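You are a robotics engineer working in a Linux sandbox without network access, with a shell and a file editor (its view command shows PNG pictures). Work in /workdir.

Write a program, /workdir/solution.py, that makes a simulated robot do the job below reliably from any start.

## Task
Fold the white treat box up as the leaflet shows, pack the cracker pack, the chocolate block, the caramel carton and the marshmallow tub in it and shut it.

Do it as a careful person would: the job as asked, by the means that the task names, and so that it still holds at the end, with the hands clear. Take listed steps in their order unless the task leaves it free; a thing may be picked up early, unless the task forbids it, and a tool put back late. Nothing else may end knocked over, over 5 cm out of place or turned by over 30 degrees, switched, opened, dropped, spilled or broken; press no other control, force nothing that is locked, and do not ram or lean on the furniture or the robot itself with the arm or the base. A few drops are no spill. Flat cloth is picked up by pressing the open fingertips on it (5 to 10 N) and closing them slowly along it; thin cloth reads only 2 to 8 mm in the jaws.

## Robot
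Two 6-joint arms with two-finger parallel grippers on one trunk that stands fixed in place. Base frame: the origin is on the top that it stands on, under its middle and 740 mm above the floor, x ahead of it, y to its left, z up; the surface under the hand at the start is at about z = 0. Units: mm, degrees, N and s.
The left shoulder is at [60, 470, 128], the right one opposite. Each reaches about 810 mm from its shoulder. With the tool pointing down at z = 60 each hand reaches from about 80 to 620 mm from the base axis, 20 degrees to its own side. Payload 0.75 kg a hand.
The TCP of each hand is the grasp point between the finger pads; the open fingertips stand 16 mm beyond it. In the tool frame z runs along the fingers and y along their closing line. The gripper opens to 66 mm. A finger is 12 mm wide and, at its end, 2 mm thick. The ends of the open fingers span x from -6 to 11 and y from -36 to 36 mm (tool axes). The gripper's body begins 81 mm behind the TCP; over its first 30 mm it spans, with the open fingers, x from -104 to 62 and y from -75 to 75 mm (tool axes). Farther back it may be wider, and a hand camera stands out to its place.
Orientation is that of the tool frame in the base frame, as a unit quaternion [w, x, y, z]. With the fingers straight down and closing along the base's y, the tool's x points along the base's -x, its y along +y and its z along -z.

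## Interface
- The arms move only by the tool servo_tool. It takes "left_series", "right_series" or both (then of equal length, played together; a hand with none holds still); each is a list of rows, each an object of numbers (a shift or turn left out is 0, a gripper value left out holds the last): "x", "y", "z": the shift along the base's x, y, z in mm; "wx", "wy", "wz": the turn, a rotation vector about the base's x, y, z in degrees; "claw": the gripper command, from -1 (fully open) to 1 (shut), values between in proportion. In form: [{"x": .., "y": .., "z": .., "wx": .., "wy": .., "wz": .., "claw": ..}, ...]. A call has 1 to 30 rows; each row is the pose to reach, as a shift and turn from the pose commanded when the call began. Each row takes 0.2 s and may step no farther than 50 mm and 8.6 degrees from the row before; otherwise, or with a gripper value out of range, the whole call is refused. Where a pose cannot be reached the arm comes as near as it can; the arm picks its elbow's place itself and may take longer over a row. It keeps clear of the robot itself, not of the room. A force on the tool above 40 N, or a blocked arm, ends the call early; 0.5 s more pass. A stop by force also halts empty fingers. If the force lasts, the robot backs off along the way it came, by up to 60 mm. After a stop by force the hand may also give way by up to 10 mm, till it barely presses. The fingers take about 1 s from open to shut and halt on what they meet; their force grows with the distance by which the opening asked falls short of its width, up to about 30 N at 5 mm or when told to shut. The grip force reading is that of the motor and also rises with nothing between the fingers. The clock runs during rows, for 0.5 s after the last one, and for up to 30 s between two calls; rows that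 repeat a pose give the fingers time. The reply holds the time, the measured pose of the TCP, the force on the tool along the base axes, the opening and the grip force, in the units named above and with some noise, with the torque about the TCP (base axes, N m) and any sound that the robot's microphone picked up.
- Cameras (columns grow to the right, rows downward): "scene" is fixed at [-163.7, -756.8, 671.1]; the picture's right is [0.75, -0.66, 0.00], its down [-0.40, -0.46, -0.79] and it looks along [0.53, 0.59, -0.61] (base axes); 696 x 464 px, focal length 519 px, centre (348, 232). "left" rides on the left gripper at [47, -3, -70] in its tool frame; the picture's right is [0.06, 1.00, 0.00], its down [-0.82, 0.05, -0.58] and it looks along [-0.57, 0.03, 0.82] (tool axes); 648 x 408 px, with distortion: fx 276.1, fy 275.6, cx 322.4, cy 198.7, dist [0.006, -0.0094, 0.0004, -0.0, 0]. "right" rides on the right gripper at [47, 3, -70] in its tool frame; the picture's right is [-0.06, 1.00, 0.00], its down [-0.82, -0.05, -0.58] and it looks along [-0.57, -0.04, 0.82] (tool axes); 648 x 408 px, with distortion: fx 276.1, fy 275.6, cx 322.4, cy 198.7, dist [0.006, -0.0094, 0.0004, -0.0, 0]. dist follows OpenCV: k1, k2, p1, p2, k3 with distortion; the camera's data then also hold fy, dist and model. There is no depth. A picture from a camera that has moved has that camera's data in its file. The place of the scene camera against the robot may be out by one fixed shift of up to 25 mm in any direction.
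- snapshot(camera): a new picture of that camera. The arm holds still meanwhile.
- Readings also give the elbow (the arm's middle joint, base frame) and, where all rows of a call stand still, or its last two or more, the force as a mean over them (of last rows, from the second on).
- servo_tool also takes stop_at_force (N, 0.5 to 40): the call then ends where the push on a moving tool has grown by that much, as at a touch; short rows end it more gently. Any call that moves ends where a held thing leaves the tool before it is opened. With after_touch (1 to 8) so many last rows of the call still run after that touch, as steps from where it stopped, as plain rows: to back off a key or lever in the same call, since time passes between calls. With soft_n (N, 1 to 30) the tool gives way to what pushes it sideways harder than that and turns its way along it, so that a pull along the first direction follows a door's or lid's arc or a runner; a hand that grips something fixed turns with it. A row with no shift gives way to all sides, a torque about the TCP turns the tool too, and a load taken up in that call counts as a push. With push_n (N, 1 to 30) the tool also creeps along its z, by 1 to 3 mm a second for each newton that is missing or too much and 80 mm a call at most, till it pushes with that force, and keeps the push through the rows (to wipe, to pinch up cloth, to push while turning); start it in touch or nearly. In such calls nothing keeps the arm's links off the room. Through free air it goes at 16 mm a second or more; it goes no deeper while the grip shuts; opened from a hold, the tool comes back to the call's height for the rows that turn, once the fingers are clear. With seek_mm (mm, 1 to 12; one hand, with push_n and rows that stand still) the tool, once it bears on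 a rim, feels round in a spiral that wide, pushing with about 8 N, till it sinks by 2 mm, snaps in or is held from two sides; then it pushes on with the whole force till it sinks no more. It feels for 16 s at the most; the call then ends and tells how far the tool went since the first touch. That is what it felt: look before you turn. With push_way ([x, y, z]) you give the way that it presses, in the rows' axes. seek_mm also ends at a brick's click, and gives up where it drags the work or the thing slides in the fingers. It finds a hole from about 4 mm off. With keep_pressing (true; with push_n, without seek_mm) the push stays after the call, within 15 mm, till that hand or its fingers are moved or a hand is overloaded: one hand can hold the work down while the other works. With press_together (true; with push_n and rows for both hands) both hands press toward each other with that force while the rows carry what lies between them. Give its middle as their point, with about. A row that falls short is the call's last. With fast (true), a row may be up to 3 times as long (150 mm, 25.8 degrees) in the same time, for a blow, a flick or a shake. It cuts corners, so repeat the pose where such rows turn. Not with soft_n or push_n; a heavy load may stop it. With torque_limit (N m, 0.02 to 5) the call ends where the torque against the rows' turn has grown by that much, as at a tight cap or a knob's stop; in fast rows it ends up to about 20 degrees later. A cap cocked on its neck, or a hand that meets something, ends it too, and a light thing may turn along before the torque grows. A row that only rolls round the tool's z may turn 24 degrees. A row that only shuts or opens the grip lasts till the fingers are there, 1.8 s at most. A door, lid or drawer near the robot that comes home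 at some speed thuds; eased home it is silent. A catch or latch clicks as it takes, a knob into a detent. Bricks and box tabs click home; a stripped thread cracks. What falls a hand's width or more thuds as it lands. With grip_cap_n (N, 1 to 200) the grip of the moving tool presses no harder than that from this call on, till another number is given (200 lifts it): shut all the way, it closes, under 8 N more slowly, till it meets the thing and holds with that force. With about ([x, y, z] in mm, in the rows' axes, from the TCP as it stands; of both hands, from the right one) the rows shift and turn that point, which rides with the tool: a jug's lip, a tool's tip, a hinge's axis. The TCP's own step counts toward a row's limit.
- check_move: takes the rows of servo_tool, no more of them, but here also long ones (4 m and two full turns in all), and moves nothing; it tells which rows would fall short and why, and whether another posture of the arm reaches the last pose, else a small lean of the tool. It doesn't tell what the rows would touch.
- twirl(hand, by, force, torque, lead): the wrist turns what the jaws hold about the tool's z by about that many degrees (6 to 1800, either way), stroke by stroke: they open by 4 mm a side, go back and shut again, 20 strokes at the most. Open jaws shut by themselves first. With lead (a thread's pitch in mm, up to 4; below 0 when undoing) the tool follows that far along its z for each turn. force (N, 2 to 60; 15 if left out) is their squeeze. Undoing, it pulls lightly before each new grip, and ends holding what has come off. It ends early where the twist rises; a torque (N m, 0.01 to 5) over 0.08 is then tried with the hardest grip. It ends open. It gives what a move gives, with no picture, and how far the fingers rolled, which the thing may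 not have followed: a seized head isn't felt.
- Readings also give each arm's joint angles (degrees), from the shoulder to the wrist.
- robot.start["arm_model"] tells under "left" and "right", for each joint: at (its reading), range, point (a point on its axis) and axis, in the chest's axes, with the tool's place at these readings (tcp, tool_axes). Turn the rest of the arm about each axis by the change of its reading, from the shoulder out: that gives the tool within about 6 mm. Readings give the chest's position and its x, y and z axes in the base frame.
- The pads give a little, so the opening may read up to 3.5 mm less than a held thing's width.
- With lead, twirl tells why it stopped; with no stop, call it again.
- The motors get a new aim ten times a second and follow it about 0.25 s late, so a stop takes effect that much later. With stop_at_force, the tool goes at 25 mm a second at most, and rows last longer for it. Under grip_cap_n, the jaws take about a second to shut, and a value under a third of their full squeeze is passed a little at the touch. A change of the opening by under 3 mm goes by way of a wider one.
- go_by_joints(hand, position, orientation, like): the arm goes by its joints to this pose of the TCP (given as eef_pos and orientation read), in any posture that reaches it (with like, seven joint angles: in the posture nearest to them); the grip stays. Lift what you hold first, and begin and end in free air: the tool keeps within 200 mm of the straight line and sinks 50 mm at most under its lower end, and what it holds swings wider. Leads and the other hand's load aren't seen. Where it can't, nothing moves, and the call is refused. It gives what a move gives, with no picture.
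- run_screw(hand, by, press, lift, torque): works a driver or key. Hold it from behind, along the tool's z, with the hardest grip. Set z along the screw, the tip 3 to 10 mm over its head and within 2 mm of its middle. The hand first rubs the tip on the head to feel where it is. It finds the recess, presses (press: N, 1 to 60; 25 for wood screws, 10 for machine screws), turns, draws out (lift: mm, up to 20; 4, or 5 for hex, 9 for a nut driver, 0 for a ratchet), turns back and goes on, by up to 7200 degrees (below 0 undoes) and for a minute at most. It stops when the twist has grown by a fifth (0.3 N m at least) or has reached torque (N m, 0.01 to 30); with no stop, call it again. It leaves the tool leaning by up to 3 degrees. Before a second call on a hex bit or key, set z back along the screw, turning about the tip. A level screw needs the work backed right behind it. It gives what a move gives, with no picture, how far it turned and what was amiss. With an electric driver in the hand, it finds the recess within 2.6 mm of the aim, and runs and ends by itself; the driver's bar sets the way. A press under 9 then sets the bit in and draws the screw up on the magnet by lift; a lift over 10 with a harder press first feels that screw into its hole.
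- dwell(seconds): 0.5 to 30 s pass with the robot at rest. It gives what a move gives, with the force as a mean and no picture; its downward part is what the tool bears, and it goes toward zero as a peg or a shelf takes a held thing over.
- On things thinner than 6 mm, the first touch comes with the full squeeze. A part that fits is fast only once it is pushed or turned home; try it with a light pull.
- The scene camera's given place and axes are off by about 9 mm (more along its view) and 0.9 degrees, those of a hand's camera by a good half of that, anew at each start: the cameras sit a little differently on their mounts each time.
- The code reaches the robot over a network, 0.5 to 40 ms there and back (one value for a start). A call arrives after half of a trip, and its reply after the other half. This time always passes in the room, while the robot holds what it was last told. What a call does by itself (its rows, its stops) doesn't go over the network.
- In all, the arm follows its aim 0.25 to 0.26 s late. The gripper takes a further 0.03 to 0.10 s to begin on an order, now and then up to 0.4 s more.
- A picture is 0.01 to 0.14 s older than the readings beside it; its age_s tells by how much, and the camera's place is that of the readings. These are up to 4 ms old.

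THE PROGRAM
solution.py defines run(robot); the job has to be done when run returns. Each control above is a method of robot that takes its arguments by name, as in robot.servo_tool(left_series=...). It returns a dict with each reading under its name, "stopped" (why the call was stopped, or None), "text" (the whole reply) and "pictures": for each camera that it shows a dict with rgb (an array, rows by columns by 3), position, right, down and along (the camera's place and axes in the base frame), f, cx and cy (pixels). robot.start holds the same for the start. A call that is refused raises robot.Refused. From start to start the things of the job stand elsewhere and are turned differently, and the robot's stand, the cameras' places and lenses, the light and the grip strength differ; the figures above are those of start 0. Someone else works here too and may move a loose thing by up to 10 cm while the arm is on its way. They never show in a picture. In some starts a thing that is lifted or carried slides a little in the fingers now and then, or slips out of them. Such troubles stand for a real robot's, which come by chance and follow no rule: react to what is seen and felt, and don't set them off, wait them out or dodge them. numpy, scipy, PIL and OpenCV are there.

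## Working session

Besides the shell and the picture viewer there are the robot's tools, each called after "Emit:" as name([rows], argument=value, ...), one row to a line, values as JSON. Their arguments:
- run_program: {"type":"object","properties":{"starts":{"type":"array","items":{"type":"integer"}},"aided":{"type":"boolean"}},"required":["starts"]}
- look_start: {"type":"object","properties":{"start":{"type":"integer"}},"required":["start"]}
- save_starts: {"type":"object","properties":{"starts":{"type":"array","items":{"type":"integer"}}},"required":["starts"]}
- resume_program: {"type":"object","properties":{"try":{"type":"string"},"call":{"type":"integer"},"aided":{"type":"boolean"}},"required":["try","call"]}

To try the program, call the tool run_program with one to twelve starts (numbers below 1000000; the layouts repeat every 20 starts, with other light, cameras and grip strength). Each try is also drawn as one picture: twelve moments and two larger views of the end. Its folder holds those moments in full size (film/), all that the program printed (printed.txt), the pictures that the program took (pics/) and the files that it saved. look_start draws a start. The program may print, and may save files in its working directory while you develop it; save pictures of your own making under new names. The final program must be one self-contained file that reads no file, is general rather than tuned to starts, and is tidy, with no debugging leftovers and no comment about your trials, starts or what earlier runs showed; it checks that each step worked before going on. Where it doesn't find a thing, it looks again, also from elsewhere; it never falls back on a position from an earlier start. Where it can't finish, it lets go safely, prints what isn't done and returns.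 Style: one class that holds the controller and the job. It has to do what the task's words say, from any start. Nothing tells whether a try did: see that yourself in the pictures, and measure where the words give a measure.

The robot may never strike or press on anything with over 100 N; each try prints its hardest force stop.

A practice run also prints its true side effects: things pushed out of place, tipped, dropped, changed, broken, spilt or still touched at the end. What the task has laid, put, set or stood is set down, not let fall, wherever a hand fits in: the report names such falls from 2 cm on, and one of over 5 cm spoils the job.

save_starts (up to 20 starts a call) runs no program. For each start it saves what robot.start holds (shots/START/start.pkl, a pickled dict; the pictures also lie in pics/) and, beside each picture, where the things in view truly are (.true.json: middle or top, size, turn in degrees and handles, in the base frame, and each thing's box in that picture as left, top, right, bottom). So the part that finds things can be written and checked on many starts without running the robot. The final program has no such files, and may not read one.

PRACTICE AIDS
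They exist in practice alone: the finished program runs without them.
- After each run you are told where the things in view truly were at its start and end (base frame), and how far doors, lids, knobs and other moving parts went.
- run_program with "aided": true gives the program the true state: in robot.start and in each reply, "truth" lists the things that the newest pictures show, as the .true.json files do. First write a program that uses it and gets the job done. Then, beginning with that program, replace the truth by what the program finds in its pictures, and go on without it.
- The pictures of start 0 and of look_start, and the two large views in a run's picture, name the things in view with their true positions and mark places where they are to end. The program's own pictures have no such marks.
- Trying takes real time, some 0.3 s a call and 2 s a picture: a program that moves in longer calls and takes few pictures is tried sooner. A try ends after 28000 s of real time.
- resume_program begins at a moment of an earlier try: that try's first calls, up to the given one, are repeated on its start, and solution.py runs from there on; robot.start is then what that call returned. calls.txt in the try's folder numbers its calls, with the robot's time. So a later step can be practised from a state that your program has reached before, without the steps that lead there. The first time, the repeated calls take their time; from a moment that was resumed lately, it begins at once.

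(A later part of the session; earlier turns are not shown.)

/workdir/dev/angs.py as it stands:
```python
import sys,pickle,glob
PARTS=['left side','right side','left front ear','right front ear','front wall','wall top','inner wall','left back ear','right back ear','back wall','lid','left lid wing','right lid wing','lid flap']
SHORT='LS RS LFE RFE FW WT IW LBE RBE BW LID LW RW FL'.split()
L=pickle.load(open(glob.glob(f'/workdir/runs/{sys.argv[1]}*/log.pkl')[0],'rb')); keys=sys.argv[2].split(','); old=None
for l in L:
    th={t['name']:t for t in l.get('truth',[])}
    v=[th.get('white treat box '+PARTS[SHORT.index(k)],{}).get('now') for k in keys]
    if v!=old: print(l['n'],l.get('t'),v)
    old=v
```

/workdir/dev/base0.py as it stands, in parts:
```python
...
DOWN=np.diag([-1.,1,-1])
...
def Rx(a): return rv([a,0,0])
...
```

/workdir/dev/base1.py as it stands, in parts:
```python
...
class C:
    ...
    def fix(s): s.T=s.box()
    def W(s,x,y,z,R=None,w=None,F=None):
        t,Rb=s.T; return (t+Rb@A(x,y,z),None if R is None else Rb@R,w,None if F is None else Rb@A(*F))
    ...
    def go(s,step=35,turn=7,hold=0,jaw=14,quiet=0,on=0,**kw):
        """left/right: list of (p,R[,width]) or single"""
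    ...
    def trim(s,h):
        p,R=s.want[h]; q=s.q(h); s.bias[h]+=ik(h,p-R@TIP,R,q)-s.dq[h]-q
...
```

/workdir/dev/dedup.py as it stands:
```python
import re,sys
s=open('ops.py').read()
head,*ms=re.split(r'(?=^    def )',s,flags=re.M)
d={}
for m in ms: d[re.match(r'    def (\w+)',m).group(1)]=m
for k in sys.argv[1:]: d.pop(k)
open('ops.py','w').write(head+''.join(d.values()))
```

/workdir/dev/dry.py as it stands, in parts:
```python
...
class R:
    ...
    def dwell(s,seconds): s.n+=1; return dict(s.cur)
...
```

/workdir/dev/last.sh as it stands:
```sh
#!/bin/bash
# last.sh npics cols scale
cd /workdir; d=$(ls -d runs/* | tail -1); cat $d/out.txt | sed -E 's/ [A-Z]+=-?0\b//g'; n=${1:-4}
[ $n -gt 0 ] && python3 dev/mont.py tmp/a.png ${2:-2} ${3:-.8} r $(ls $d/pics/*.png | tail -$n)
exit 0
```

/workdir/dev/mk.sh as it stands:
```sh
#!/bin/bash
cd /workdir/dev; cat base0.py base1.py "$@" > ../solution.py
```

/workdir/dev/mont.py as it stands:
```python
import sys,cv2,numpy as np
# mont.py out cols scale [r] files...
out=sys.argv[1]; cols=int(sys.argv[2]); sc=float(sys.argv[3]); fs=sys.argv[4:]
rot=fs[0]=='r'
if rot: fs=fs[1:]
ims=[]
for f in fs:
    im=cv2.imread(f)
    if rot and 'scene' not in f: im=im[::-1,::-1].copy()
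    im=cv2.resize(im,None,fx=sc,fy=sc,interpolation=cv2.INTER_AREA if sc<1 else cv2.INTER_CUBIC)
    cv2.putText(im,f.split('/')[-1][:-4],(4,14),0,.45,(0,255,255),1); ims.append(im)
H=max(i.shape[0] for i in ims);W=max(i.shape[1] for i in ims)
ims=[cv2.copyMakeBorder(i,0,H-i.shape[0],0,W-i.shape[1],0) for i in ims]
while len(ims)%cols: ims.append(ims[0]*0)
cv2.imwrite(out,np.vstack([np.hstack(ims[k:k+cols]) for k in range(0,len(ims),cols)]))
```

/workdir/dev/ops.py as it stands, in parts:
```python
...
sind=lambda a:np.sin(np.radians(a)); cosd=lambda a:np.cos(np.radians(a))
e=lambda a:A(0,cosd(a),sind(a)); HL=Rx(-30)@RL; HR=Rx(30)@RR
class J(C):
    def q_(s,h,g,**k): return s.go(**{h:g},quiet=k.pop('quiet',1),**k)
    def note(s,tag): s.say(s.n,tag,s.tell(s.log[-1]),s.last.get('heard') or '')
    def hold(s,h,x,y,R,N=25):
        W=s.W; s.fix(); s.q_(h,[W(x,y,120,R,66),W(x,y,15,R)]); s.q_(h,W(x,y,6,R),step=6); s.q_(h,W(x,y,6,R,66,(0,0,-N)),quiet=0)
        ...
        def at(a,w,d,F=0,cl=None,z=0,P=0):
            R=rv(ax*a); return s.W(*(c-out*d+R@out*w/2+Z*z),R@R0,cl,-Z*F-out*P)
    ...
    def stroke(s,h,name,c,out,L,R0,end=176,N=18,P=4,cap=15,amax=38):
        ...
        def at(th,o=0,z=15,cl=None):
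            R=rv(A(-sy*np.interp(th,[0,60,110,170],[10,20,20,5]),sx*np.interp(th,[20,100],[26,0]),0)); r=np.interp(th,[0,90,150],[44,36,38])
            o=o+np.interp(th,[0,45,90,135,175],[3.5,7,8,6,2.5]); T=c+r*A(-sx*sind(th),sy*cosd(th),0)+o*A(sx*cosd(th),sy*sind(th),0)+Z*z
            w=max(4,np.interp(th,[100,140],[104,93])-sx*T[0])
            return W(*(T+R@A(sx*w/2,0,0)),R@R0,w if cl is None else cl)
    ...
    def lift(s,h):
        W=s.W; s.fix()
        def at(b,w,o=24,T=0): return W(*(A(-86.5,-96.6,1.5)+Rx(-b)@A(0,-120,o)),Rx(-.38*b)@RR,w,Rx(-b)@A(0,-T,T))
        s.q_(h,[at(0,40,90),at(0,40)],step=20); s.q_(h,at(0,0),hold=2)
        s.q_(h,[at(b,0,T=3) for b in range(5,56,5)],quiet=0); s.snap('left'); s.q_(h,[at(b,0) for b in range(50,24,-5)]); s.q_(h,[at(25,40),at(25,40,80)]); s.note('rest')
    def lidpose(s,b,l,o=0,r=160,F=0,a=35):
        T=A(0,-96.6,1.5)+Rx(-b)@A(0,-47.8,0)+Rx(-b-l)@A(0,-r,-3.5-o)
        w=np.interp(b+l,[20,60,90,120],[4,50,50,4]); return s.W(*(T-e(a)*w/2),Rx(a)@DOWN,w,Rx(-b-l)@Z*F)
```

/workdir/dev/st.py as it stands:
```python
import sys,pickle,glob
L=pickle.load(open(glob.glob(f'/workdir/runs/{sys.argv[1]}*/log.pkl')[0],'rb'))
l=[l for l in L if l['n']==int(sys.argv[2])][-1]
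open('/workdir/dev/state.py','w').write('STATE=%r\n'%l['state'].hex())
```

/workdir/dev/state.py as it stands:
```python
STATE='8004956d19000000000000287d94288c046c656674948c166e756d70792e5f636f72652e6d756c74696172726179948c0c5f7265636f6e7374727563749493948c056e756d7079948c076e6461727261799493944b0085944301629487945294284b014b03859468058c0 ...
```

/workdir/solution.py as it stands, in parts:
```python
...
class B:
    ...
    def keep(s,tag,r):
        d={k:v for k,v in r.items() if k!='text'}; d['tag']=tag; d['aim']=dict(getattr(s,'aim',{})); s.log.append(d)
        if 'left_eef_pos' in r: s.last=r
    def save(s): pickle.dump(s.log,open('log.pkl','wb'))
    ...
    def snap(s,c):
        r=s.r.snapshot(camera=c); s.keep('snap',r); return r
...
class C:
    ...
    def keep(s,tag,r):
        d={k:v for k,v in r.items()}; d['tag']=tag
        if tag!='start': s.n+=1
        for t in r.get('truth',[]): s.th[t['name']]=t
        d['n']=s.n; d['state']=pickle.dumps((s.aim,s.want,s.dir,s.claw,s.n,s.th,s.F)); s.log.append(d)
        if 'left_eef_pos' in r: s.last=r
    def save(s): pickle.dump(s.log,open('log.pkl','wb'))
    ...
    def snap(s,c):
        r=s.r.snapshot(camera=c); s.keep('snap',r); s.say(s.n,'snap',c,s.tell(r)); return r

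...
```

View /workdir/tmp/a.png

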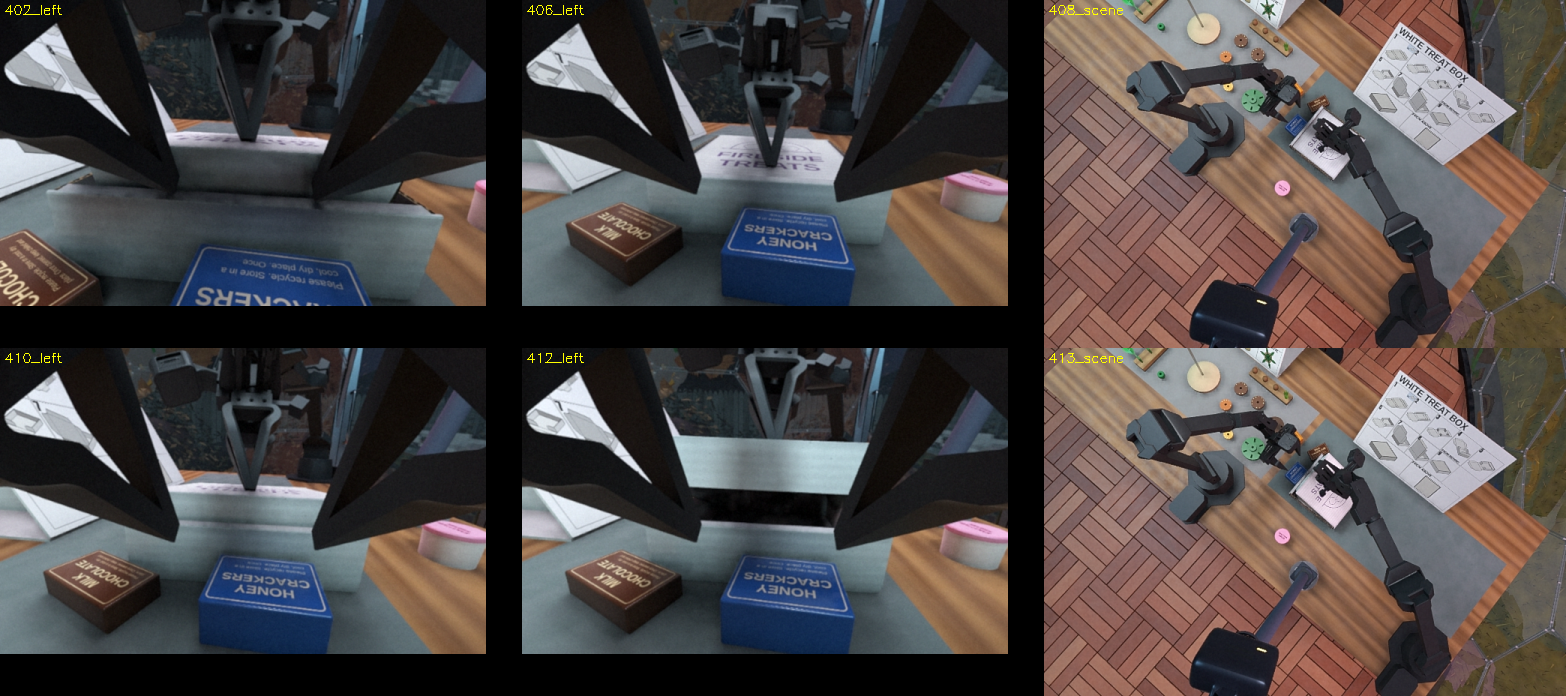

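```bash
cd /workdir; python3 dev/mont.py tmp/a.png 3 .8 r runs/002_start0/pics/0{02,04,06,09,11,13,16,19,22}*.png
```

```text
(no output)
```

View /workdir/tmp/a.png

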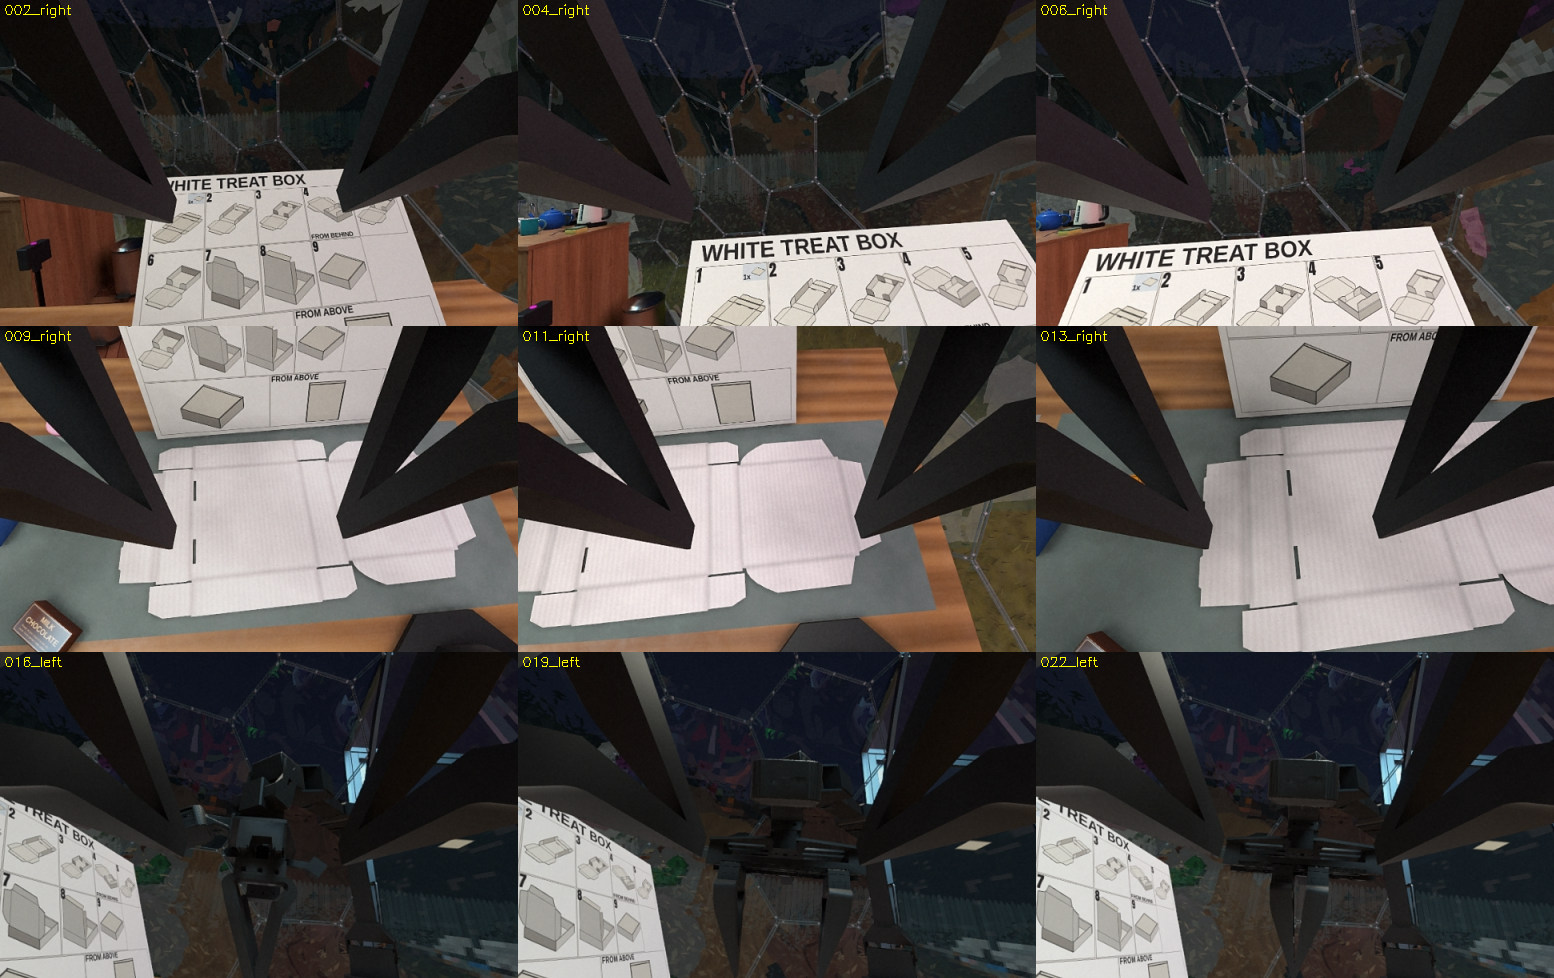

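```bash
cd /workdir; cat runs/036_start10/out.txt | grep -v snap | cut -c1-230; sed -n '/^def run/,$p' runs/036_start10/solution.py; for r in 039 040 041 042; do sed -n '/^def run/,$p' runs/${r}_start10/solution.py; done
cd dev; cat > e9.py <<'E'
def run(robot):
    b=J(robot,STATE); W=b.W; at=b.lidpose; h='right'
    try:
        b.q_(h,[at(90,90,2,r=160,F=0),at(90,90,2,r=178,F=0),at(90,90,r=178,F=20)],quiet=0,hold=2)
        for i in range(4): b.keep('dwell',robot.dwell(seconds=30))
        b.snap('scene')
        for l in (80,70,60,50,40,20): b.q_(h,at(90,l,r=160),quiet=0,hold=3,step=10)
        b.q_(h,[at(80,20),at(70,15),at(60,10)],quiet=0); b.snap('scene'); b.snap('left')
    finally: b.save()
E
python3 st.py 043 341; ./mk.sh state.py ops.py e9.py; python3 dry.py 10 043 341
```

```text
270 R [ -1.2 -183. 2.6] off [-1.3 -3.1 -3.4] F[ 0 -1 8] w65.8 g0 | box [239, 50, 2] 169 t0 RFE=90 FW=89 WT=83 IW=96 LBE=91 RBE=90 LW=93 RW=94  
# lid flap
283 4 w58.7 g24 N35 | 23 w54.6 g15 N30 | 40 w52.5 g11 N26 | 16 w41.1 g0 N23 rest 16 box [275, 104, 2] -179 t0 FL=16 
291 R [ 0.6 -340.4 18. ] off [ 1.2 -17.2 9. ] F[ 0 -2 0] w34.3 g2 | box [276, 117, 2] -179 t0 FL=61  stopped in row 6 (right hand):  at 40 N (the readi
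292 16 w62.4 g10 N15 | 58 w52.2 g4 N25 | 78 w42.0 g11 N32 | 61 w34.3 g2 N2 rest 40 box [277, 123, 2] -179 t0 FL=40 
302 46 w58.8 g2 N18 | 83 w45.4 g0 N20 | 112 w32.6 g0 N20 | 147 w18.4 g0 N22 rest 74 box [277, 122, 2] -179 t0 FL=74 
312 74 w54.0 g0 N17 | 112 w43.3 g2 N24 | 150 w26.5 g0 N23 | 172 w16.2 g1 N19 rest 94 box [277, 117, 2] -179 t0 FL=94 
def run(robot):
    b=J(robot,STATE); W=b.W
    try:
        b.drag('right',0,-180,RR,(240,65),17)
        b.fold('right','lid flap',(0,-327),(0,-1),41.2,DOWN,90)
        b.snap('left'); b.snap('scene')
    finally: b.save()
def run(robot):
    b=J(robot,STATE); W=b.W; at=b.lidpose; h='right'
    try:
        b.hold('left',0,35,Rx(-15)@RL,12); b.lift(h)
        b.q_(h,[W(-60,-200,190,DOWN,50),W(0,-360,170,Rx(35)@DOWN,50),at(25,0,25,r=200),at(25,0,25,r=170)])
        for bs in (range(28,61,6),range(66,91,6)): b.q_(h,[at(t,0,r=np.interp(t,[50,85],[170,120]),F=1.5) for t in bs],quiet=0)
        b.snap('left')
        for ls in (range(5,31,5),range(35,36,5)): b.q_(h,[at(90,t,r=np.interp(t,[0,50],[120,150]),F=2) for t in ls],quiet=0)
        b.snap('left')
    finally: b.save()
def run(robot):
    b=J(robot,STATE); W=b.W; at=b.lidpose; h='right'
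    try:
        b.q_(h,[W(-60,-200,150,DOWN,4),W(0,-360,130,Rx(35)@DOWN,4),W(0,-360,15),W(0,-315,15)])
        for bs in (range(10,61,6),range(66,91,6)): b.q_(h,[at(t,0,r=np.interp(t,[50,85],[170,120]),F=1.5) for t in bs],quiet=0)
        b.snap('left')
        b.q_(h,[at(90,t,r=np.interp(t,[0,50],[120,150]),F=2) for t in range(5,36,5)],quiet=0)
        b.snap('left'); b.q_('left',[W(0,35,6,None,None,(0,0,0)),W(0,45,62),W(0,200,90,HL)]); b.note('free')
        for ls in (range(40,56,5),range(60,76,5),range(78,85,3),range(87,91,3)): b.q_(h,[at(88,t+2,F=2) for t in ls],quiet=0)
        b.snap('left'); b.q_(h,at(90,90,F=8),quiet=0,hold=2); b.q_(h,at(90,90,60),quiet=0,hold=3,step=10); b.snap('left'); b.snap('scene')
    finally: b.save()
def run(robot):
    b=J(robot,STATE); W=b.W; at=b.lidpose; h='right'
    try:
        b.q_(h,[at(90,t,r=120,F=2) for t in (5,10)],quiet=0); b.q_(h,[at(t,0,r=np.interp(t,[50,85],[175,120])) for t in range(85,39,-5)],quiet=0)
        b.q_('left',[W(0,35,6,None,None,(0,0,0)),W(0,40,75),W(0,120,75,HL),W(0,106,42)]); b.note('free'); b.fix()
        b.q_(h,[at(t,0,r=np.interp(t,[50,85],[175,165]),F=1.5) for t in range(45,91,5)],quiet=0)
        for ls in (range(5,36,5),range(40,56,5),range(60,76,5),range(78,85,3),range(87,91,3)): b.q_(h,[at(88,t+2,F=2) for t in ls],quiet=0)
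        b.snap('left'); b.q_(h,at(90,90,F=8),quiet=0,hold=2); b.q_(h,at(90,90,60),quiet=0,hold=3,step=10); b.snap('left'); b.snap('scene')
    finally: b.save()
def run(robot):
    b=J(robot,STATE); W=b.W; at=b.lidpose; h='right'
    try:
        b.q_('left',W(0,150,60,HL))
        b.q_(h,[at(90,74,r=145,F=2)],step=4,quiet=0); b.snap('left'); b.fix()
        for ls in (range(78,85,3),range(87,91,3)): b.q_(h,[at(90,t,r=150,F=2) for t in ls],quiet=0)
        b.snap('left'); b.q_(h,at(90,90,r=155,F=8),quiet=0,hold=2); b.q_(h,at(90,90,20,r=155),quiet=0,hold=3,step=10); b.snap('left'); b.q_(h,at(90,90,60,r=155),quiet=0,hold=3,step=10); b.snap('left'); b.snap('scene')
    finally: b.save()
dry ok
```

Emit:
resume_program(try="043_start10", call=341, aided=true)

```text
start 10: the program ran to its end; ended at 779 s after 15 calls; force stops 0; side effects: none; picture: runs/044_start10/film.png
truly, at the start (base frame, mm): white treat box middle [231.0, -58.0, 2.0], turned 179.0 degrees; cracker pack middle [262.0, 212.0, 15.0], turned -36.0 degrees; white treat box inside top [231.0, -59.0, 3.0], turned 179.0 degrees; chocolate block middle [365.0, 211.0, 10.0], turned -32.0 degrees; caramel carton middle [356.0, 350.0, 15.0], turned -102.0 degrees; marshmallow tub middle [55.0, 145.0, 18.0], turned 95.0 degrees; white treat box lid flap middle [228.0, -405.0, 2.0], turned to 0.0 degrees (shut 90.0, open 0.0); white treat box left lid wing middle [335.0, -298.0, 2.0], turned to 0.0 degrees (shut 90.0, open 0.0); coconut collar middle [350.0, 440.0, 15.0], turned -90.0 degrees; top shoot middle [460.0, 477.0, 29.0], turned -90.0 degrees; large trunk ring middle [375.0, 545.0, 8.0], turned -90.0 degrees; white treat box lid middle [229.0, -294.0, 2.0], turned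 to 0.0 degrees (shut 90.0, open 0.0); small coconut middle [460.0, 529.0, 21.0], turned -90.0 degrees; medium trunk ring middle [290.0, 545.0, 8.0], turned -90.0 degrees; palm crown middle [230.0, 440.0, 13.0], turned -90.0 degrees; small coconut middle [460.0, 581.0, 21.0], turned -90.0 degrees
truly, at the end (base frame, mm): white treat box middle [276.0, 119.0, 2.0], turned -179.0 degrees; cracker pack middle [260.0, 258.0, 15.0], turned 0.0 degrees; white treat box inside top [276.0, 117.0, 3.0], turned -179.0 degrees; chocolate block middle [377.0, 252.0, 10.0], turned -22.0 degrees; caramel carton middle [356.0, 350.0, 15.0], turned -102.0 degrees; marshmallow tub middle [55.0, 145.0, 18.0], turned 95.0 degrees; white treat box wall top middle [274.0, 212.0, 50.0], turned to 83.2 degrees (shut 90.0, open 0.0); white treat box front wall middle [274.0, 216.0, 26.0], turned to 89.4 degrees (shut 90.0, open 0.0); white treat box inner wall middle [274.0, 208.0, 27.0], turned to 95.9 degrees (shut 90.0, open 0.0); white treat box lid middle [277.0, 30.0, 125.0], turned to 58.9 degrees (shut 90.0, open 0.0); white treat box lid flap middle [276.0, 84.0, 200.0], turned to 93.5 degrees (shut 90.0, open 0.0); white treat box left lid wing middle [363.0, 50.0, 120.0], turned to 90.9 degrees (shut 90.0, open 0.0); white treat box right lid wing middle [190.0, 47.0, 120.0], turned to 89.4 degrees (shut 90.0, open 0.0); palm crown middle [230.0, 440.0, 13.0], turned -90.0 degrees; coconut collar middle [350.0, 440.0, 15.0], turned -90.0 degrees; white treat box back wall middle [277.0, 8.0, 21.0], turned to 54.2 degrees (shut 90.0, open 0.0)
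truly, parts that move: white treat box lid flap turns from 90 (shut) to 0 (open) degrees: 0 at the start, 0 to 102.8 on the way, 93.5 at the end; white treat box left lid wing turns from 90 (shut) to 0 (open) degrees: 0 at the start, 0 to 92.7 on the way, 90.9 at the end; white treat box lid turns from 90 (shut) to 0 (open) degrees: 0 at the start, 0 to 91.9 on the way, 58.9 at the end; white treat box wall top turns from 90 (shut) to 0 (open) degrees: 83.1 at the start, 83.1 to 83.2 on the way, 83.2 at the end; white treat box front wall turns from 90 (shut) to 0 (open) degrees: 89.4 at the start, 89.4 to 89.4 on the way, 89.4 at the end; white treat box inner wall turns from 90 (shut) to 0 (open) degrees: 96 at the start, 95.9 to 96 on the way, 95.9 at the end; white treat box right lid wing turns from 90 (shut) to 0 (open) degrees: 89.4 at the start, 89.4 to 89.4 on the way, 89.4 at the end; white treat box right side turns from 90 (shut) to 0 (open) degrees: 89.2 at the start, 89.2 to 89.5 on the way, 89.4 at the end
```

```bash
cd /workdir/dev; ./last.sh 0;  python3 angs.py 044 BW,LID,FL,LW,RW,LS,RS,FW,WT,IW
```

```text
342 R [ 0.7 72.4 45.7] off [ 1.6 -2.7 -6. ] F[ -6 -17 20] w3.1 g0 | box [279, 132, 2] -180 t0 LS=89 RS=89 FW=89 WT=83 IW=96 LBE=90 BW=91 LID=92 LW=93 RW=89 FL=94  
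347 snap scene box [279, 134, 2] -180 t0 FL=103
348 R [ 1.3 66.7 70.9] off [-2.2 -0.7 -8.5] F[-2 -1 -4] w4.1 g0 | box [275, 119, 1] -179 t0 BW=87 LID=87 FL=94  
349 R [ 1.2 58.2 99.4] off [-2.4 -1.4 -6.7] F[ 1 2 -1] w4.2 g0 | box [275, 119, 2] -179 t0 LID=78  
350 R [ 2.6 47.1 125.7] off [-1.1 -0.2 -5.5] F[-4 -8 -4] w4.2 g0 | box [275, 119, 2] -179 t0 LID=69  
351 R [ 3.9 30.9 148.3] off [ 0. 0.1 -5.4] F[ 4 10 3] w4.2 g0 | box [275, 119, 2] -179 t0 LID=62  
352 R [ 3.6 11.5 167.8] off [-0.5 0.8 -5.1] F[-1 -1 -4] w4.2 g0 | box [275, 119, 2] -179 t0 LID=59  
353 R [ 4.4 -44.6 192.1] off [-0.4 -0.2 -3.2] F[ 0 0 -1] w19.4 g0 | box [275, 119, 2] -179 t0 BW=60  
354 R [ 7.9 -189.1 174.2] off [ 1.7 1.2 -3.5] F[8 8 2] w49.6 g0 | box [276, 119, 2] -179 t0 BW=54  
355 snap scene box [276, 119, 2] -179 t0 
356 snap left box [276, 119, 2] -179 t0 
341 639.7 [90.4, 91.7, 93.4, 92.6, 89.4, 89.4, 89.4, 89.4, 83.1, 96.0]
342 642.2 [90.6, 91.5, 93.6, 92.6, 89.4, 89.4, 89.4, 89.4, 83.1, 96.0]
343 672.7 [90.6, 91.7, 97.7, 92.6, 89.4, 89.4, 89.4, 89.4, 83.1, 95.9]
344 703.3 [90.5, 91.9, 102.7, 92.0, 89.4, 89.5, 89.5, 89.4, 83.1, 95.9]
345 733.8 [90.5, 91.9, 102.8, 91.3, 89.4, 89.5, 89.5, 89.4, 83.2, 95.9]
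346 764.3 [90.5, 91.9, 102.8, 91.0, 89.4, 89.5, 89.5, 89.4, 83.2, 95.9]
348 766.6 [86.8, 86.7, 93.6, 90.9, 89.4, 89.5, 89.5, 89.4, 83.2, 95.9]
349 768.6 [85.7, 77.5, 93.6, 90.9, 89.4, 89.5, 89.5, 89.4, 83.2, 95.9]
350 770.5 [None, 69.2, 93.5, 90.9, 89.4, 89.4, 89.5, 89.4, 83.2, 95.9]
351 772.5 [None, 61.9, 93.5, 90.9, 89.4, 89.4, 89.5, 89.4, 83.2, 95.9]
352 774.4 [None, 58.7, 93.5, 90.9, 89.4, 89.4, 89.4, 89.4, 83.2, 95.9]
353 776.9 [60.3, 58.7, 93.5, 90.9, 89.4, None, None, 89.4, 83.2, 95.9]
354 778.9 [54.2, 58.9, 93.5, 90.9, 89.4, None, None, 89.4, 83.2, 95.9]
```

```bash
cd /workdir/dev; cat > e9.py <<'E'
def run(robot):
    b=J(robot,STATE); W=b.W; at=b.lidpose; h='right'
    try:
        b.stroke('right','lid flap',(0,-327),(0,-1),41.2,DOWN,end=100)
        b.snap('left')
        b.hold('left',0,35,Rx(-15)@RL,12); b.lift(h)
        b.q_(h,[W(-60,-200,150,DOWN,4),W(0,-360,130,Rx(35)@DOWN,4),W(0,-360,15),W(0,-315,15)])
        for bs in (range(10,61,6),range(66,91,6)): b.q_(h,[at(t,0,r=np.interp(t,[50,85],[170,120]),F=1.5) for t in bs],quiet=0)
        b.q_(h,[at(t,0,r=np.interp(t,[50,85],[175,120])) for t in range(85,34,-5)],quiet=0)
        G=Rx(-45)@RL
        b.q_('left',[W(0,35,6,None,None,(0,0,0)),W(0,40,75),W(0,120,75,G),W(0,105,42)]); b.note('free'); b.fix()
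        b.q_(h,[at(t,0,r=np.interp(t,[50,85],[175,150]),F=1.5) for t in range(45,91,5)],quiet=0)
        for ls in (range(5,36,5),range(40,66,5)): b.q_(h,[at(88,t+2,r=150,F=2) for t in ls],quiet=0)
        b.snap('left'); b.fix()
        def fl(T,f,off=0,N=0,s=24):
            n=e(270-T-f); return W(*(A(0,-97.6,49.3)+182.6*e(180-T)+s*e(180-T-f)+(1.5+off+6*abs(n@e(-45)))*n),G,66,-N*n)
        b.q_('left',[W(0,125,50),W(0,130,100),fl(155,57,12)],step=15); b.trim('left')
        b.q_('left',[fl(155,57),fl(158,64,N=2)],step=4,quiet=0)
        b.q_(h,[at(88,67,20,r=150),W(0,-125,100,HR,66),W(0,-120,35),W(0,-104,35)],quiet=0); b.snap('right')
        for f in (75,85,95,105):
            N=np.interp(f,[60,105],[2,12]); b.go(left=fl(160,f,N=N),right=W(0,-104,35,HR,66,(0,N*sind(f-20),0)),step=2)
        b.snap('left')
    finally: b.save()
E
python3 st.py 036 292; ./mk.sh state.py ops.py e9.py; python3 dry.py 10 036 292
```

```text
dry ok
```

Emit:
resume_program(try="036_start10", call=292, aided=true)

```text
start 10: the program ran to its end; ended at 625 s after 38 calls; force stops 1, the hardest at 40 N; side effects: treat box back is still touched; treat box flap is still touched; picture: runs/045_start10/film.png
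truly, at the start (base frame, mm): white treat box middle [231.0, -58.0, 2.0], turned 179.0 degrees; cracker pack middle [262.0, 212.0, 15.0], turned -36.0 degrees; white treat box inside top [231.0, -59.0, 3.0], turned 179.0 degrees; chocolate block middle [365.0, 211.0, 10.0], turned -32.0 degrees; caramel carton middle [356.0, 350.0, 15.0], turned -102.0 degrees; marshmallow tub middle [55.0, 145.0, 18.0], turned 95.0 degrees; white treat box lid flap middle [228.0, -405.0, 2.0], turned to 0.0 degrees (shut 90.0, open 0.0); white treat box left lid wing middle [335.0, -298.0, 2.0], turned to 0.0 degrees (shut 90.0, open 0.0); coconut collar middle [350.0, 440.0, 15.0], turned -90.0 degrees; top shoot middle [460.0, 477.0, 29.0], turned -90.0 degrees; large trunk ring middle [375.0, 545.0, 8.0], turned -90.0 degrees; white treat box lid middle [229.0, -294.0, 2.0], turned to 0.0 degrees (shut 90.0, open 0.0); small coconut middle [460.0, 529.0, 21.0], turned -90.0 degrees; medium trunk ring middle [290.0, 545.0, 8.0], turned -90.0 degrees; palm crown middle [230.0, 440.0, 13.0], turned -90.0 degrees; small coconut middle [460.0, 581.0, 21.0], turned -90.0 degrees
truly, at the end (base frame, mm): white treat box middle [279.0, 131.0, 2.0], turned -179.0 degrees; cracker pack middle [259.0, 256.0, 15.0], turned -1.0 degrees; white treat box inside top [279.0, 129.0, 3.0], turned -179.0 degrees; chocolate block middle [376.0, 251.0, 10.0], turned -24.0 degrees; caramel carton middle [356.0, 350.0, 15.0], turned -102.0 degrees; marshmallow tub middle [55.0, 145.0, 18.0], turned 95.0 degrees; white treat box lid flap middle [277.0, 203.0, 103.0], turned to 110.7 degrees (shut 90.0, open 0.0); white treat box back wall middle [281.0, 34.0, 26.0], turned to 90.3 degrees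 (shut 90.0, open 0.0); white treat box wall top middle [277.0, 224.0, 50.0], turned to 83.1 degrees (shut 90.0, open 0.0); white treat box right back ear middle [216.0, 36.0, 26.0], turned to 90.2 degrees (shut 90.0, open 0.0); white treat box inner wall middle [277.0, 221.0, 27.0], turned to 96.0 degrees (shut 90.0, open 0.0); white treat box left back ear middle [346.0, 39.0, 26.0], turned to 90.3 degrees (shut 90.0, open 0.0); white treat box front wall middle [277.0, 228.0, 26.0], turned to 89.4 degrees (shut 90.0, open 0.0); white treat box lid middle [279.0, 119.0, 86.0], turned to 66.0 degrees (shut 90.0, open 0.0); white treat box left lid wing middle [365.0, 131.0, 70.0], turned to 92.7 degrees (shut 90.0, open 0.0); white treat box right lid wing middle [192.0, 127.0, 70.0], turned to 89.5 degrees (shut 90.0, open 0.0)
truly, parts that move: white treat box lid flap turns from 90 (shut) to 0 (open) degrees: 0 at the start, 0 to 145.1 on the way, 110.7 at the end; white treat box left lid wing turns from 90 (shut) to 0 (open) degrees: 0 at the start, 0 to 92.8 on the way, 92.7 at the end; white treat box lid turns from 90 (shut) to 0 (open) degrees: 0 at the start, -2 to 67 on the way, 66 at the end; white treat box right lid wing turns from 90 (shut) to 0 (open) degrees: 94.2 at the start, 89.1 to 94.2 on the way, 89.5 at the end; white treat box wall top turns from 90 (shut) to 0 (open) degrees: 83.1 at the start, 83.1 to 83.1 on the way, 83.1 at the end; white treat box inner wall turns from 90 (shut) to 0 (open) degrees: 96 at the start, 96 to 96 on the way, 96 at the end; white treat box front wall turns from 90 (shut) to 0 (open) degrees: 89.4 at the start, 89.4 to 89.5 on the way, 89.4 at the end; white treat box right back ear turns from 90 (shut) to 0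 (open) degrees: 90.5 at the start, 90.2 to 90.5 on the way, 90.2 at the end
```

```bash
cd /workdir/dev; ./last.sh 4;  python3 angs.py 045 BW,LID,FL,LW,RW
```

```text
294 snap right box [277, 123, 2] -179 t0 LS=89 RS=89 FW=89 WT=83 IW=96 RBE=90 LW=93 RW=94 FL=40
302 43 w59.2 g2 N16 | 82 w44.9 g1 N20 | 109 w33.1 g0 N21 | 145 w18.2 g0 N21 rest 73 box [277, 123, 2] -179 t0 FL=73 
303 snap left box [277, 123, 2] -179 t0 LBE=90
306 L [-3.2 37.5 5.5] off [-3.2 2.5 -0.5] F[ 0 -2 13] w65.6 g0 | box [277, 123, 2] -179 t0   
309 R [ -87.8 -146.8 118.2] off [ 1.4 -2.8 4.6] F[ -5 -23 -8] w2.0 g26 | box [278, 123, 5] -178 t2 BW=50 RW=90  
310 snap left box [278, 123, 5] -178 t2 
312 rest box [278, 123, 2] -179 t0 BW=11 
314 R [ -4.8 -229.9 159.7] off [-1.3 -1.2 -1.3] F[-5 -7 -4] w47.3 g0 | box [278, 124, 2] -178 t0 LID=12  
315 R [ -3.9 -123. 153.9] off [-1.6 -2.1 -1. ] F[ -6 -10 -3] w50.2 g0 | box [278, 124, 2] -178 t0 BW=81  
316 R [ -5.3 -290.3 121.1] off [-1.1 -0.3 0.8] F[ 0 -1 2] w21.6 g0 | box [278, 124, 2] -178 t0 LID=1  
317 free box [278, 124, 2] -178 t0  
318 R [ -3.4 -128.3 184.1] off [-1.8 -2.1 -0.9] F[-1 0 0] w49.7 g0 | box [280, 130, 3] -178 t1 LID=8  
319 R [ -3. -23.8 171.5] off [-1.6 -1.9 -1.6] F[ 1 -1 1] w4.5 g0 | box [280, 129, 4] -178 t1 BW=90 LID=30  
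320 R [ -2.9 26.5 112.7] off [-0.7 -1.8 -2. ] F[2 4 3] w4.7 g0 | box [280, 130, 2] -179 t0 LID=63  
321 snap left box [280, 130, 2] -179 t0 
323 L [ 1.4 90.5 102.5] off [ 0.8 -0.9 -0.5] F[ 1 -1 0] w66.0 g0 | box [280, 130, 2] -179 t0 LID=65 FL=78  
324 R [ -2.6 -105.2 32.8] off [-2.7 -1.9 -2.2] F[-4 -9 0] w66.0 g0 | box [280, 130, 2] -179 t0   
325 snap right box [280, 130, 2] -179 t0 
326 L [ 1. 91.5 93.1] off [ 0.6 -1.4 -0.5] F[2 1 1] w66.0 g0 R [ -1.9 -100.7 34.7] off [-2.8 0.3 -0.3] F[-1 -3 -1] w66.0 g0 | box [280, 127, 2] -179 t0 LID=67 FL=82  
327 L [ 0.9 88. 90.3] off [ 0.5 -2.1 -1.2] F[3 0 0] w65.9 g0 R [ -2.5 -100.4 35.2] off [-3.4 0.9 0.2] F[-1 -4 -1] w66.0 g0 | box [280, 128, 2] -179 t0 FL=90  
328 L [ 1.2 83.2 88.8] off [-0.9 -3. -1. ] F[ 0 1 -3] w66.0 g0 R [ -3.3 -99.9 36.2] off [-4.2 2.4 1.2] F[-3 -8 -2] w66.0 g0 | box [279, 129, 2] -179 t0 FL=99  
329 L [ 0.7 76.6 89.9] off [-0.7 -4.5 1.6] F[-1 1 0] w65.9 g0 R [ -3.7 -99.8 37.3] off [-4.7 4.5 2.3] F[-2 -7 -2] w66.0 g0 | box [279, 131, 2] -179 t0 FL=111  
330 snap left box [279, 131, 2] -179 t0 
292 553.0 [None, -0.0, 40.3, 92.7, 94.0]
297 558.6 [None, -0.0, 42.9, 92.7, 94.0]
298 560.7 [None, -0.0, 81.5, 92.7, 94.0]
299 563.2 [-0.0, -0.0, 108.7, 92.7, 94.0]
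300 565.2 [-0.0, -0.0, 145.1, 92.7, 94.0]
301 567.9 [None, -0.0, 72.6, 92.7, 94.0]
306 574.4 [None, -0.1, 72.6, 92.7, 94.0]
307 578.5 [0.0, -0.1, 72.6, None, 94.0]
308 581.2 [0.1, -0.1, 72.6, None, 89.1]
309 584.2 [50.3, -1.0, 72.6, None, 89.7]
311 586.2 [18.6, 7.6, 72.6, None, 89.5]
312 588.5 [11.3, -1.8, 72.6, None, 89.5]
313 594.1 [None, -2.0, 72.6, 92.7, 89.5]
314 596.6 [None, 11.6, 72.5, 92.7, 89.5]
315 598.4 [81.4, 10.4, 72.4, 92.7, 89.5]
316 601.3 [None, 1.0, 72.4, 92.7, 89.5]
317 604.3 [None, 0.9, 72.4, 92.7, 89.5]
318 607.0 [80.7, 8.1, 72.3, 92.7, 89.5]
319 609.1 [90.5, 30.3, 72.3, 92.7, 89.5]
320 611.1 [90.5, 62.7, 72.3, 92.7, 89.5]
322 613.7 [90.5, 62.8, 72.3, 92.7, 89.5]
323 616.0 [90.4, 64.8, 77.8, 92.7, 89.5]
324 620.2 [90.3, 64.7, 77.9, 92.7, 89.5]
326 622.0 [90.2, 67.0, 81.7, 92.7, 89.5]
327 623.1 [90.5, 66.7, 90.0, 92.7, 89.5]
328 624.2 [90.5, 66.7, 99.3, 92.7, 89.5]
329 625.4 [90.3, 66.0, 110.7, 92.7, 89.5]
```

View /workdir/tmp/a.png

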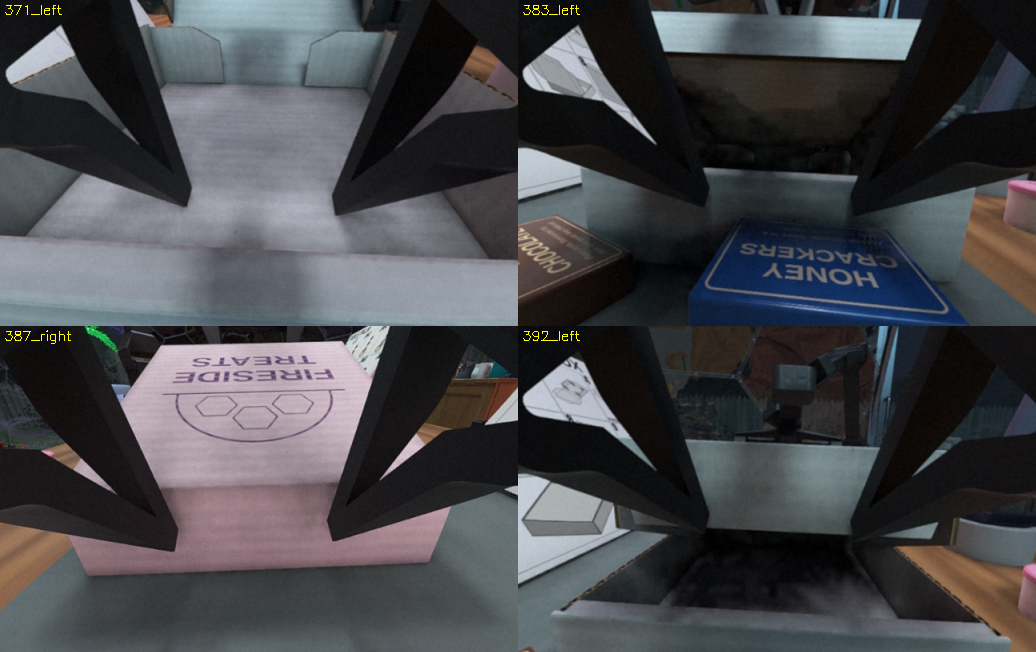

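```bash
cd /workdir/dev; cp e9.py e9a.py; cat > e9.py <<'E'
def run(robot):
    b=J(robot,STATE); W=b.W; at=b.lidpose; h='right'
    try:
        G=Rx(-45)@RL
        def fl(T,f,off=0,N=0,s=24):
            n=e(270-T-f); return W(*(A(0,-97.6,49.3)+182.6*e(180-T)+s*e(180-T-f)+(1.5+off+6*abs(n@e(-45)))*n),G,66,-N*n)
        b.go(left=[fl(T,106,N=5) for T in (162,165,168,171)],right=W(0,-104,35,HR,66,(0,5,0)),step=4)
        b.q_(h,[W(0,-115,35,HR,66,(0,0,0)),W(0,-115,90),W(0,20,100),W(0,20,76)],quiet=0,step=15)
        b.q_('left',W(0,130,65),quiet=0,step=10)
        b.q_(h,W(0,20,52,HR,66,(0,0,-10)),quiet=0,step=4,hold=3)
        b.q_(h,W(0,20,130,HR,66,(0,0,0)),quiet=0)
        for t in (2,5,10,30): b.keep('dwell',robot.dwell(seconds=t))
        b.snap('left')
    finally: b.save()
E
python3 st.py 045 329; ./mk.sh state.py ops.py e9.py; python3 dry.py 10 045 329
```

```text
dry ok
```

Emit:
resume_program(try="045_start10", call=329, aided=true)

```text
start 10: the program ran to its end; ended at 687 s after 10 calls; force stops 0; side effects: treat box lid is still touched; picture: runs/046_start10/film.png
truly, at the start (base frame, mm): white treat box middle [231.0, -58.0, 2.0], turned 179.0 degrees; cracker pack middle [262.0, 212.0, 15.0], turned -36.0 degrees; white treat box inside top [231.0, -59.0, 3.0], turned 179.0 degrees; chocolate block middle [365.0, 211.0, 10.0], turned -32.0 degrees; caramel carton middle [356.0, 350.0, 15.0], turned -102.0 degrees; marshmallow tub middle [55.0, 145.0, 18.0], turned 95.0 degrees; white treat box lid flap middle [228.0, -405.0, 2.0], turned to 0.0 degrees (shut 90.0, open 0.0); white treat box left lid wing middle [335.0, -298.0, 2.0], turned to 0.0 degrees (shut 90.0, open 0.0); coconut collar middle [350.0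, 440.0, 15.0], turned -90.0 degrees; top shoot middle [460.0, 477.0, 29.0], turned -90.0 degrees; large trunk ring middle [375.0, 545.0, 8.0], turned -90.0 degrees; white treat box lid middle [229.0, -294.0, 2.0], turned to 0.0 degrees (shut 90.0, open 0.0); small coconut middle [460.0, 529.0, 21.0], turned -90.0 degrees; medium trunk ring middle [290.0, 545.0, 8.0], turned -90.0 degrees; palm crown middle [230.0, 440.0, 13.0], turned -90.0 degrees; small coconut middle [460.0, 581.0, 21.0], turned -90.0 degrees
truly, at the end (base frame, mm): white treat box middle [272.0, 210.0, 2.0], turned -178.0 degrees; cracker pack middle [253.0, 333.0, 15.0], turned 2.0 degrees; white treat box inside top [272.0, 208.0, 3.0], turned -178.0 degrees; chocolate block middle [395.0, 293.0, 10.0], turned -60.0 degrees; caramel carton middle [358.0, 355.0, 15.0], turned -95.0 degrees; marshmallow tub middle [55.0, 145.0, 18.0], turned 95.0 degrees; white treat box lid middle [275.0, 147.0, 123.0], turned to 53.8 degrees (shut 90.0, open 0.0); white treat box wall top middle [268.0, 303.0, 50.0], turned to 83.1 degrees (shut 90.0, open 0.0); white treat box inner wall middle [269.0, 299.0, 27.0], turned to 95.9 degrees (shut 90.0, open 0.0); white treat box front wall middle [268.0, 306.0, 26.0], turned to 89.4 degrees (shut 90.0, open 0.0); white treat box left lid wing middle [360.0, 168.0, 115.0], turned to 91.5 degrees (shut 90.0, open 0.0); white treat box lid flap middle [272.0, 206.0, 217.0], turned to -8.0 degrees (shut 90.0, open 0.0); white treat box right lid wing middle [187.0, 161.0, 115.0], turned to 89.4 degrees (shut 90.0, open 0.0); white treat box left side middle [364.0, 213.0, 26.0], turned to 88.8 degrees (shut 90.0, open 0.0); white treat box right side middle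 [180.0, 206.0, 26.0], turned to 89.2 degrees (shut 90.0, open 0.0); white treat box back wall middle [276.0, 105.0, 24.0], turned to 69.7 degrees (shut 90.0, open 0.0)
truly, parts that move: white treat box lid flap turns from 90 (shut) to 0 (open) degrees: 0 at the start, -48 to 145.1 on the way, -8 at the end; white treat box left lid wing turns from 90 (shut) to 0 (open) degrees: 0 at the start, 0 to 92.7 on the way, 91.5 at the end; white treat box lid turns from 90 (shut) to 0 (open) degrees: 0 at the start, -2 to 78.3 on the way, 53.8 at the end; white treat box wall top turns from 90 (shut) to 0 (open) degrees: 83.1 at the start, 83.1 to 83.1 on the way, 83.1 at the end; white treat box inner wall turns from 90 (shut) to 0 (open) degrees: 96 at the start, 95.9 to 96 on the way, 95.9 at the end; white treat box right lid wing turns from 90 (shut) to 0 (open) degrees: 94 at the start, 89.1 to 94 on the way, 89.4 at the end; white treat box right side turns from 90 (shut) to 0 (open) degrees: 89.3 at the start, 89.2 to 89.3 on the way, 89.2 at the end; white treat box left side turns from 90 (shut) to 0 (open) degrees: 88.8 at the start, 88.8 to 88.8 on the way, 88.8 at the end
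```

```bash
cd /workdir/dev; ./last.sh 0;  python3 angs.py 046 BW,LID,FL,LW,RW
```

```text
330 L [ 1.6 65.7 55.8] off [-2.5 -1.9 2.5] F[ 2 -2 0] w66.0 g0 R [ -5.7 -118.1 37.6] off [-3.3 4.3 2.6] F[-1 -1 0] w66.0 g0 | box [277, 149, 2] -177 t0 LS=89 RS=89 WT=83 IW=96 LBE=90 RBE=90 BW=64 LID=38 LW=93 RW=90  
331 R [ 5.9 -50.3 97.5] off [ 2.6 2.9 21.5] F[ 3 5 14] w66.0 g0 | box [274, 204, 2] -178 t0 BW=90 LID=44 FL=79  
332 L [ 2.1 54.8 67.5] off [-2.6 -1.6 2.5] F[-1 -2 -1] w66.0 g0 | box [273, 204, 2] -178 t0 BW=86 LID=57 FL=57  
333 R [ 5.8 -47.8 68.8] off [ 2.1 3.8 16.8] F[ -4 -11 16] w65.9 g0 | box [273, 202, 4] -178 t1 LID=78 FL=-48  
334 R [ 4.9 -60. 133.9] off [ 1.1 -1. 3.9] F[ -8 -21 -5] w66.0 g0 | box [272, 210, 2] -178 t0 BW=69 LID=53 FL=-8  
339 snap left box [272, 210, 2] -178 t0 FW=89
329 625.4 [90.3, 66.0, 110.7, 92.7, 89.5]
330 628.4 [64.2, 38.3, None, 92.7, 89.5]
331 632.6 [90.5, 43.9, 78.6, 92.6, 89.5]
332 634.4 [86.1, 56.7, 56.6, 92.6, 89.5]
333 637.0 [85.7, 78.3, -48.0, 91.6, 89.5]
334 638.3 [69.4, 53.0, -8.1, 91.5, 89.4]
335 640.9 [69.7, 53.1, -8.1, 91.5, 89.4]
336 646.4 [69.7, 53.3, -8.1, 91.5, 89.4]
337 656.9 [69.7, 53.5, -8.0, 91.5, 89.4]
338 687.4 [69.7, 53.8, -8.0, 91.5, 89.4]
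```

```bash
cd /workdir/dev; cat >> ops.py <<'E'
    def tuck(b):
        W=b.W; h='right'
        def V(T,f,N=0,F=0,o=0,s=27,w=None,a=None):
            H=A(0,-96.6,49.3); B=H+150*e(180-T)+(2.5+o)*e(270-T); n=e(270-T-f)
            v=H+182.6*e(180-T)+s*e(180-T-f)+1.5*n+o*e(270-T)-B
            w=w or np.linalg.norm(v); a=np.degrees(np.arctan2(v[2],v[1])) if a is None else a
            return W(*(B+e(a)*w/2),Rx(a)@DOWN,w,-N*n-F*e(270-T))
        b.q_(h,b.lidpose(90,63,r=90,F=3,a=45),step=15,quiet=0)
        b.q_('left',[W(0,130,50),W(0,160,150,Rx(-10)@DOWN),V(155,55,o=20,w=66,a=-5)],step=25); b.trim('left'); b.fix()
        b.q_('left',[V(155,55,w=66,a=0,F=1),V(157,60,F=2)],step=6,quiet=0)
        b.q_(h,[b.lidpose(90,63,20,r=80,a=45),W(0,-125,100,HR,66),W(0,-120,35),W(0,-104,35)],quiet=0)
        for f in (75,90,105):
            N=np.interp(f,[60,105],[1,9]); b.go(left=V(160,f,N=N,F=2),right=W(0,-104,35,HR,66,(0,N*sind(f-20),0)),step=2,turn=3,jaw=3)
        b.snap('left')
        b.q_('left',[V(T,105,N=8,F=2) for T in (163,166,169)],step=5,quiet=0); b.snap('left')
        b.go(left=[V(170,90,F=3,w=60,a=-10),V(175,90,F=4,w=60,a=5),V(181,90,F=8,w=60,a=8)],right=W(0,-108,35,HR,66,(0,0,0)),step=4,turn=4,hold=2)
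        b.go(left=V(180,90,o=100,w=60,a=0),right=W(0,-150,60))
E
python3 dedup.py; cat > e9.py <<'E'
def run(robot):
    b=J(robot,STATE); W=b.W; at=b.lidpose; h='right'
    try:
        b.tuck()
        for t in (2,5,10,30): b.keep('dwell',robot.dwell(seconds=t))
        b.snap('left')
    finally: b.save()
E
python3 st.py 045 320; ./mk.sh state.py ops.py e9.py; python3 dry.py 10 045 320
```

```text
dry ok
```

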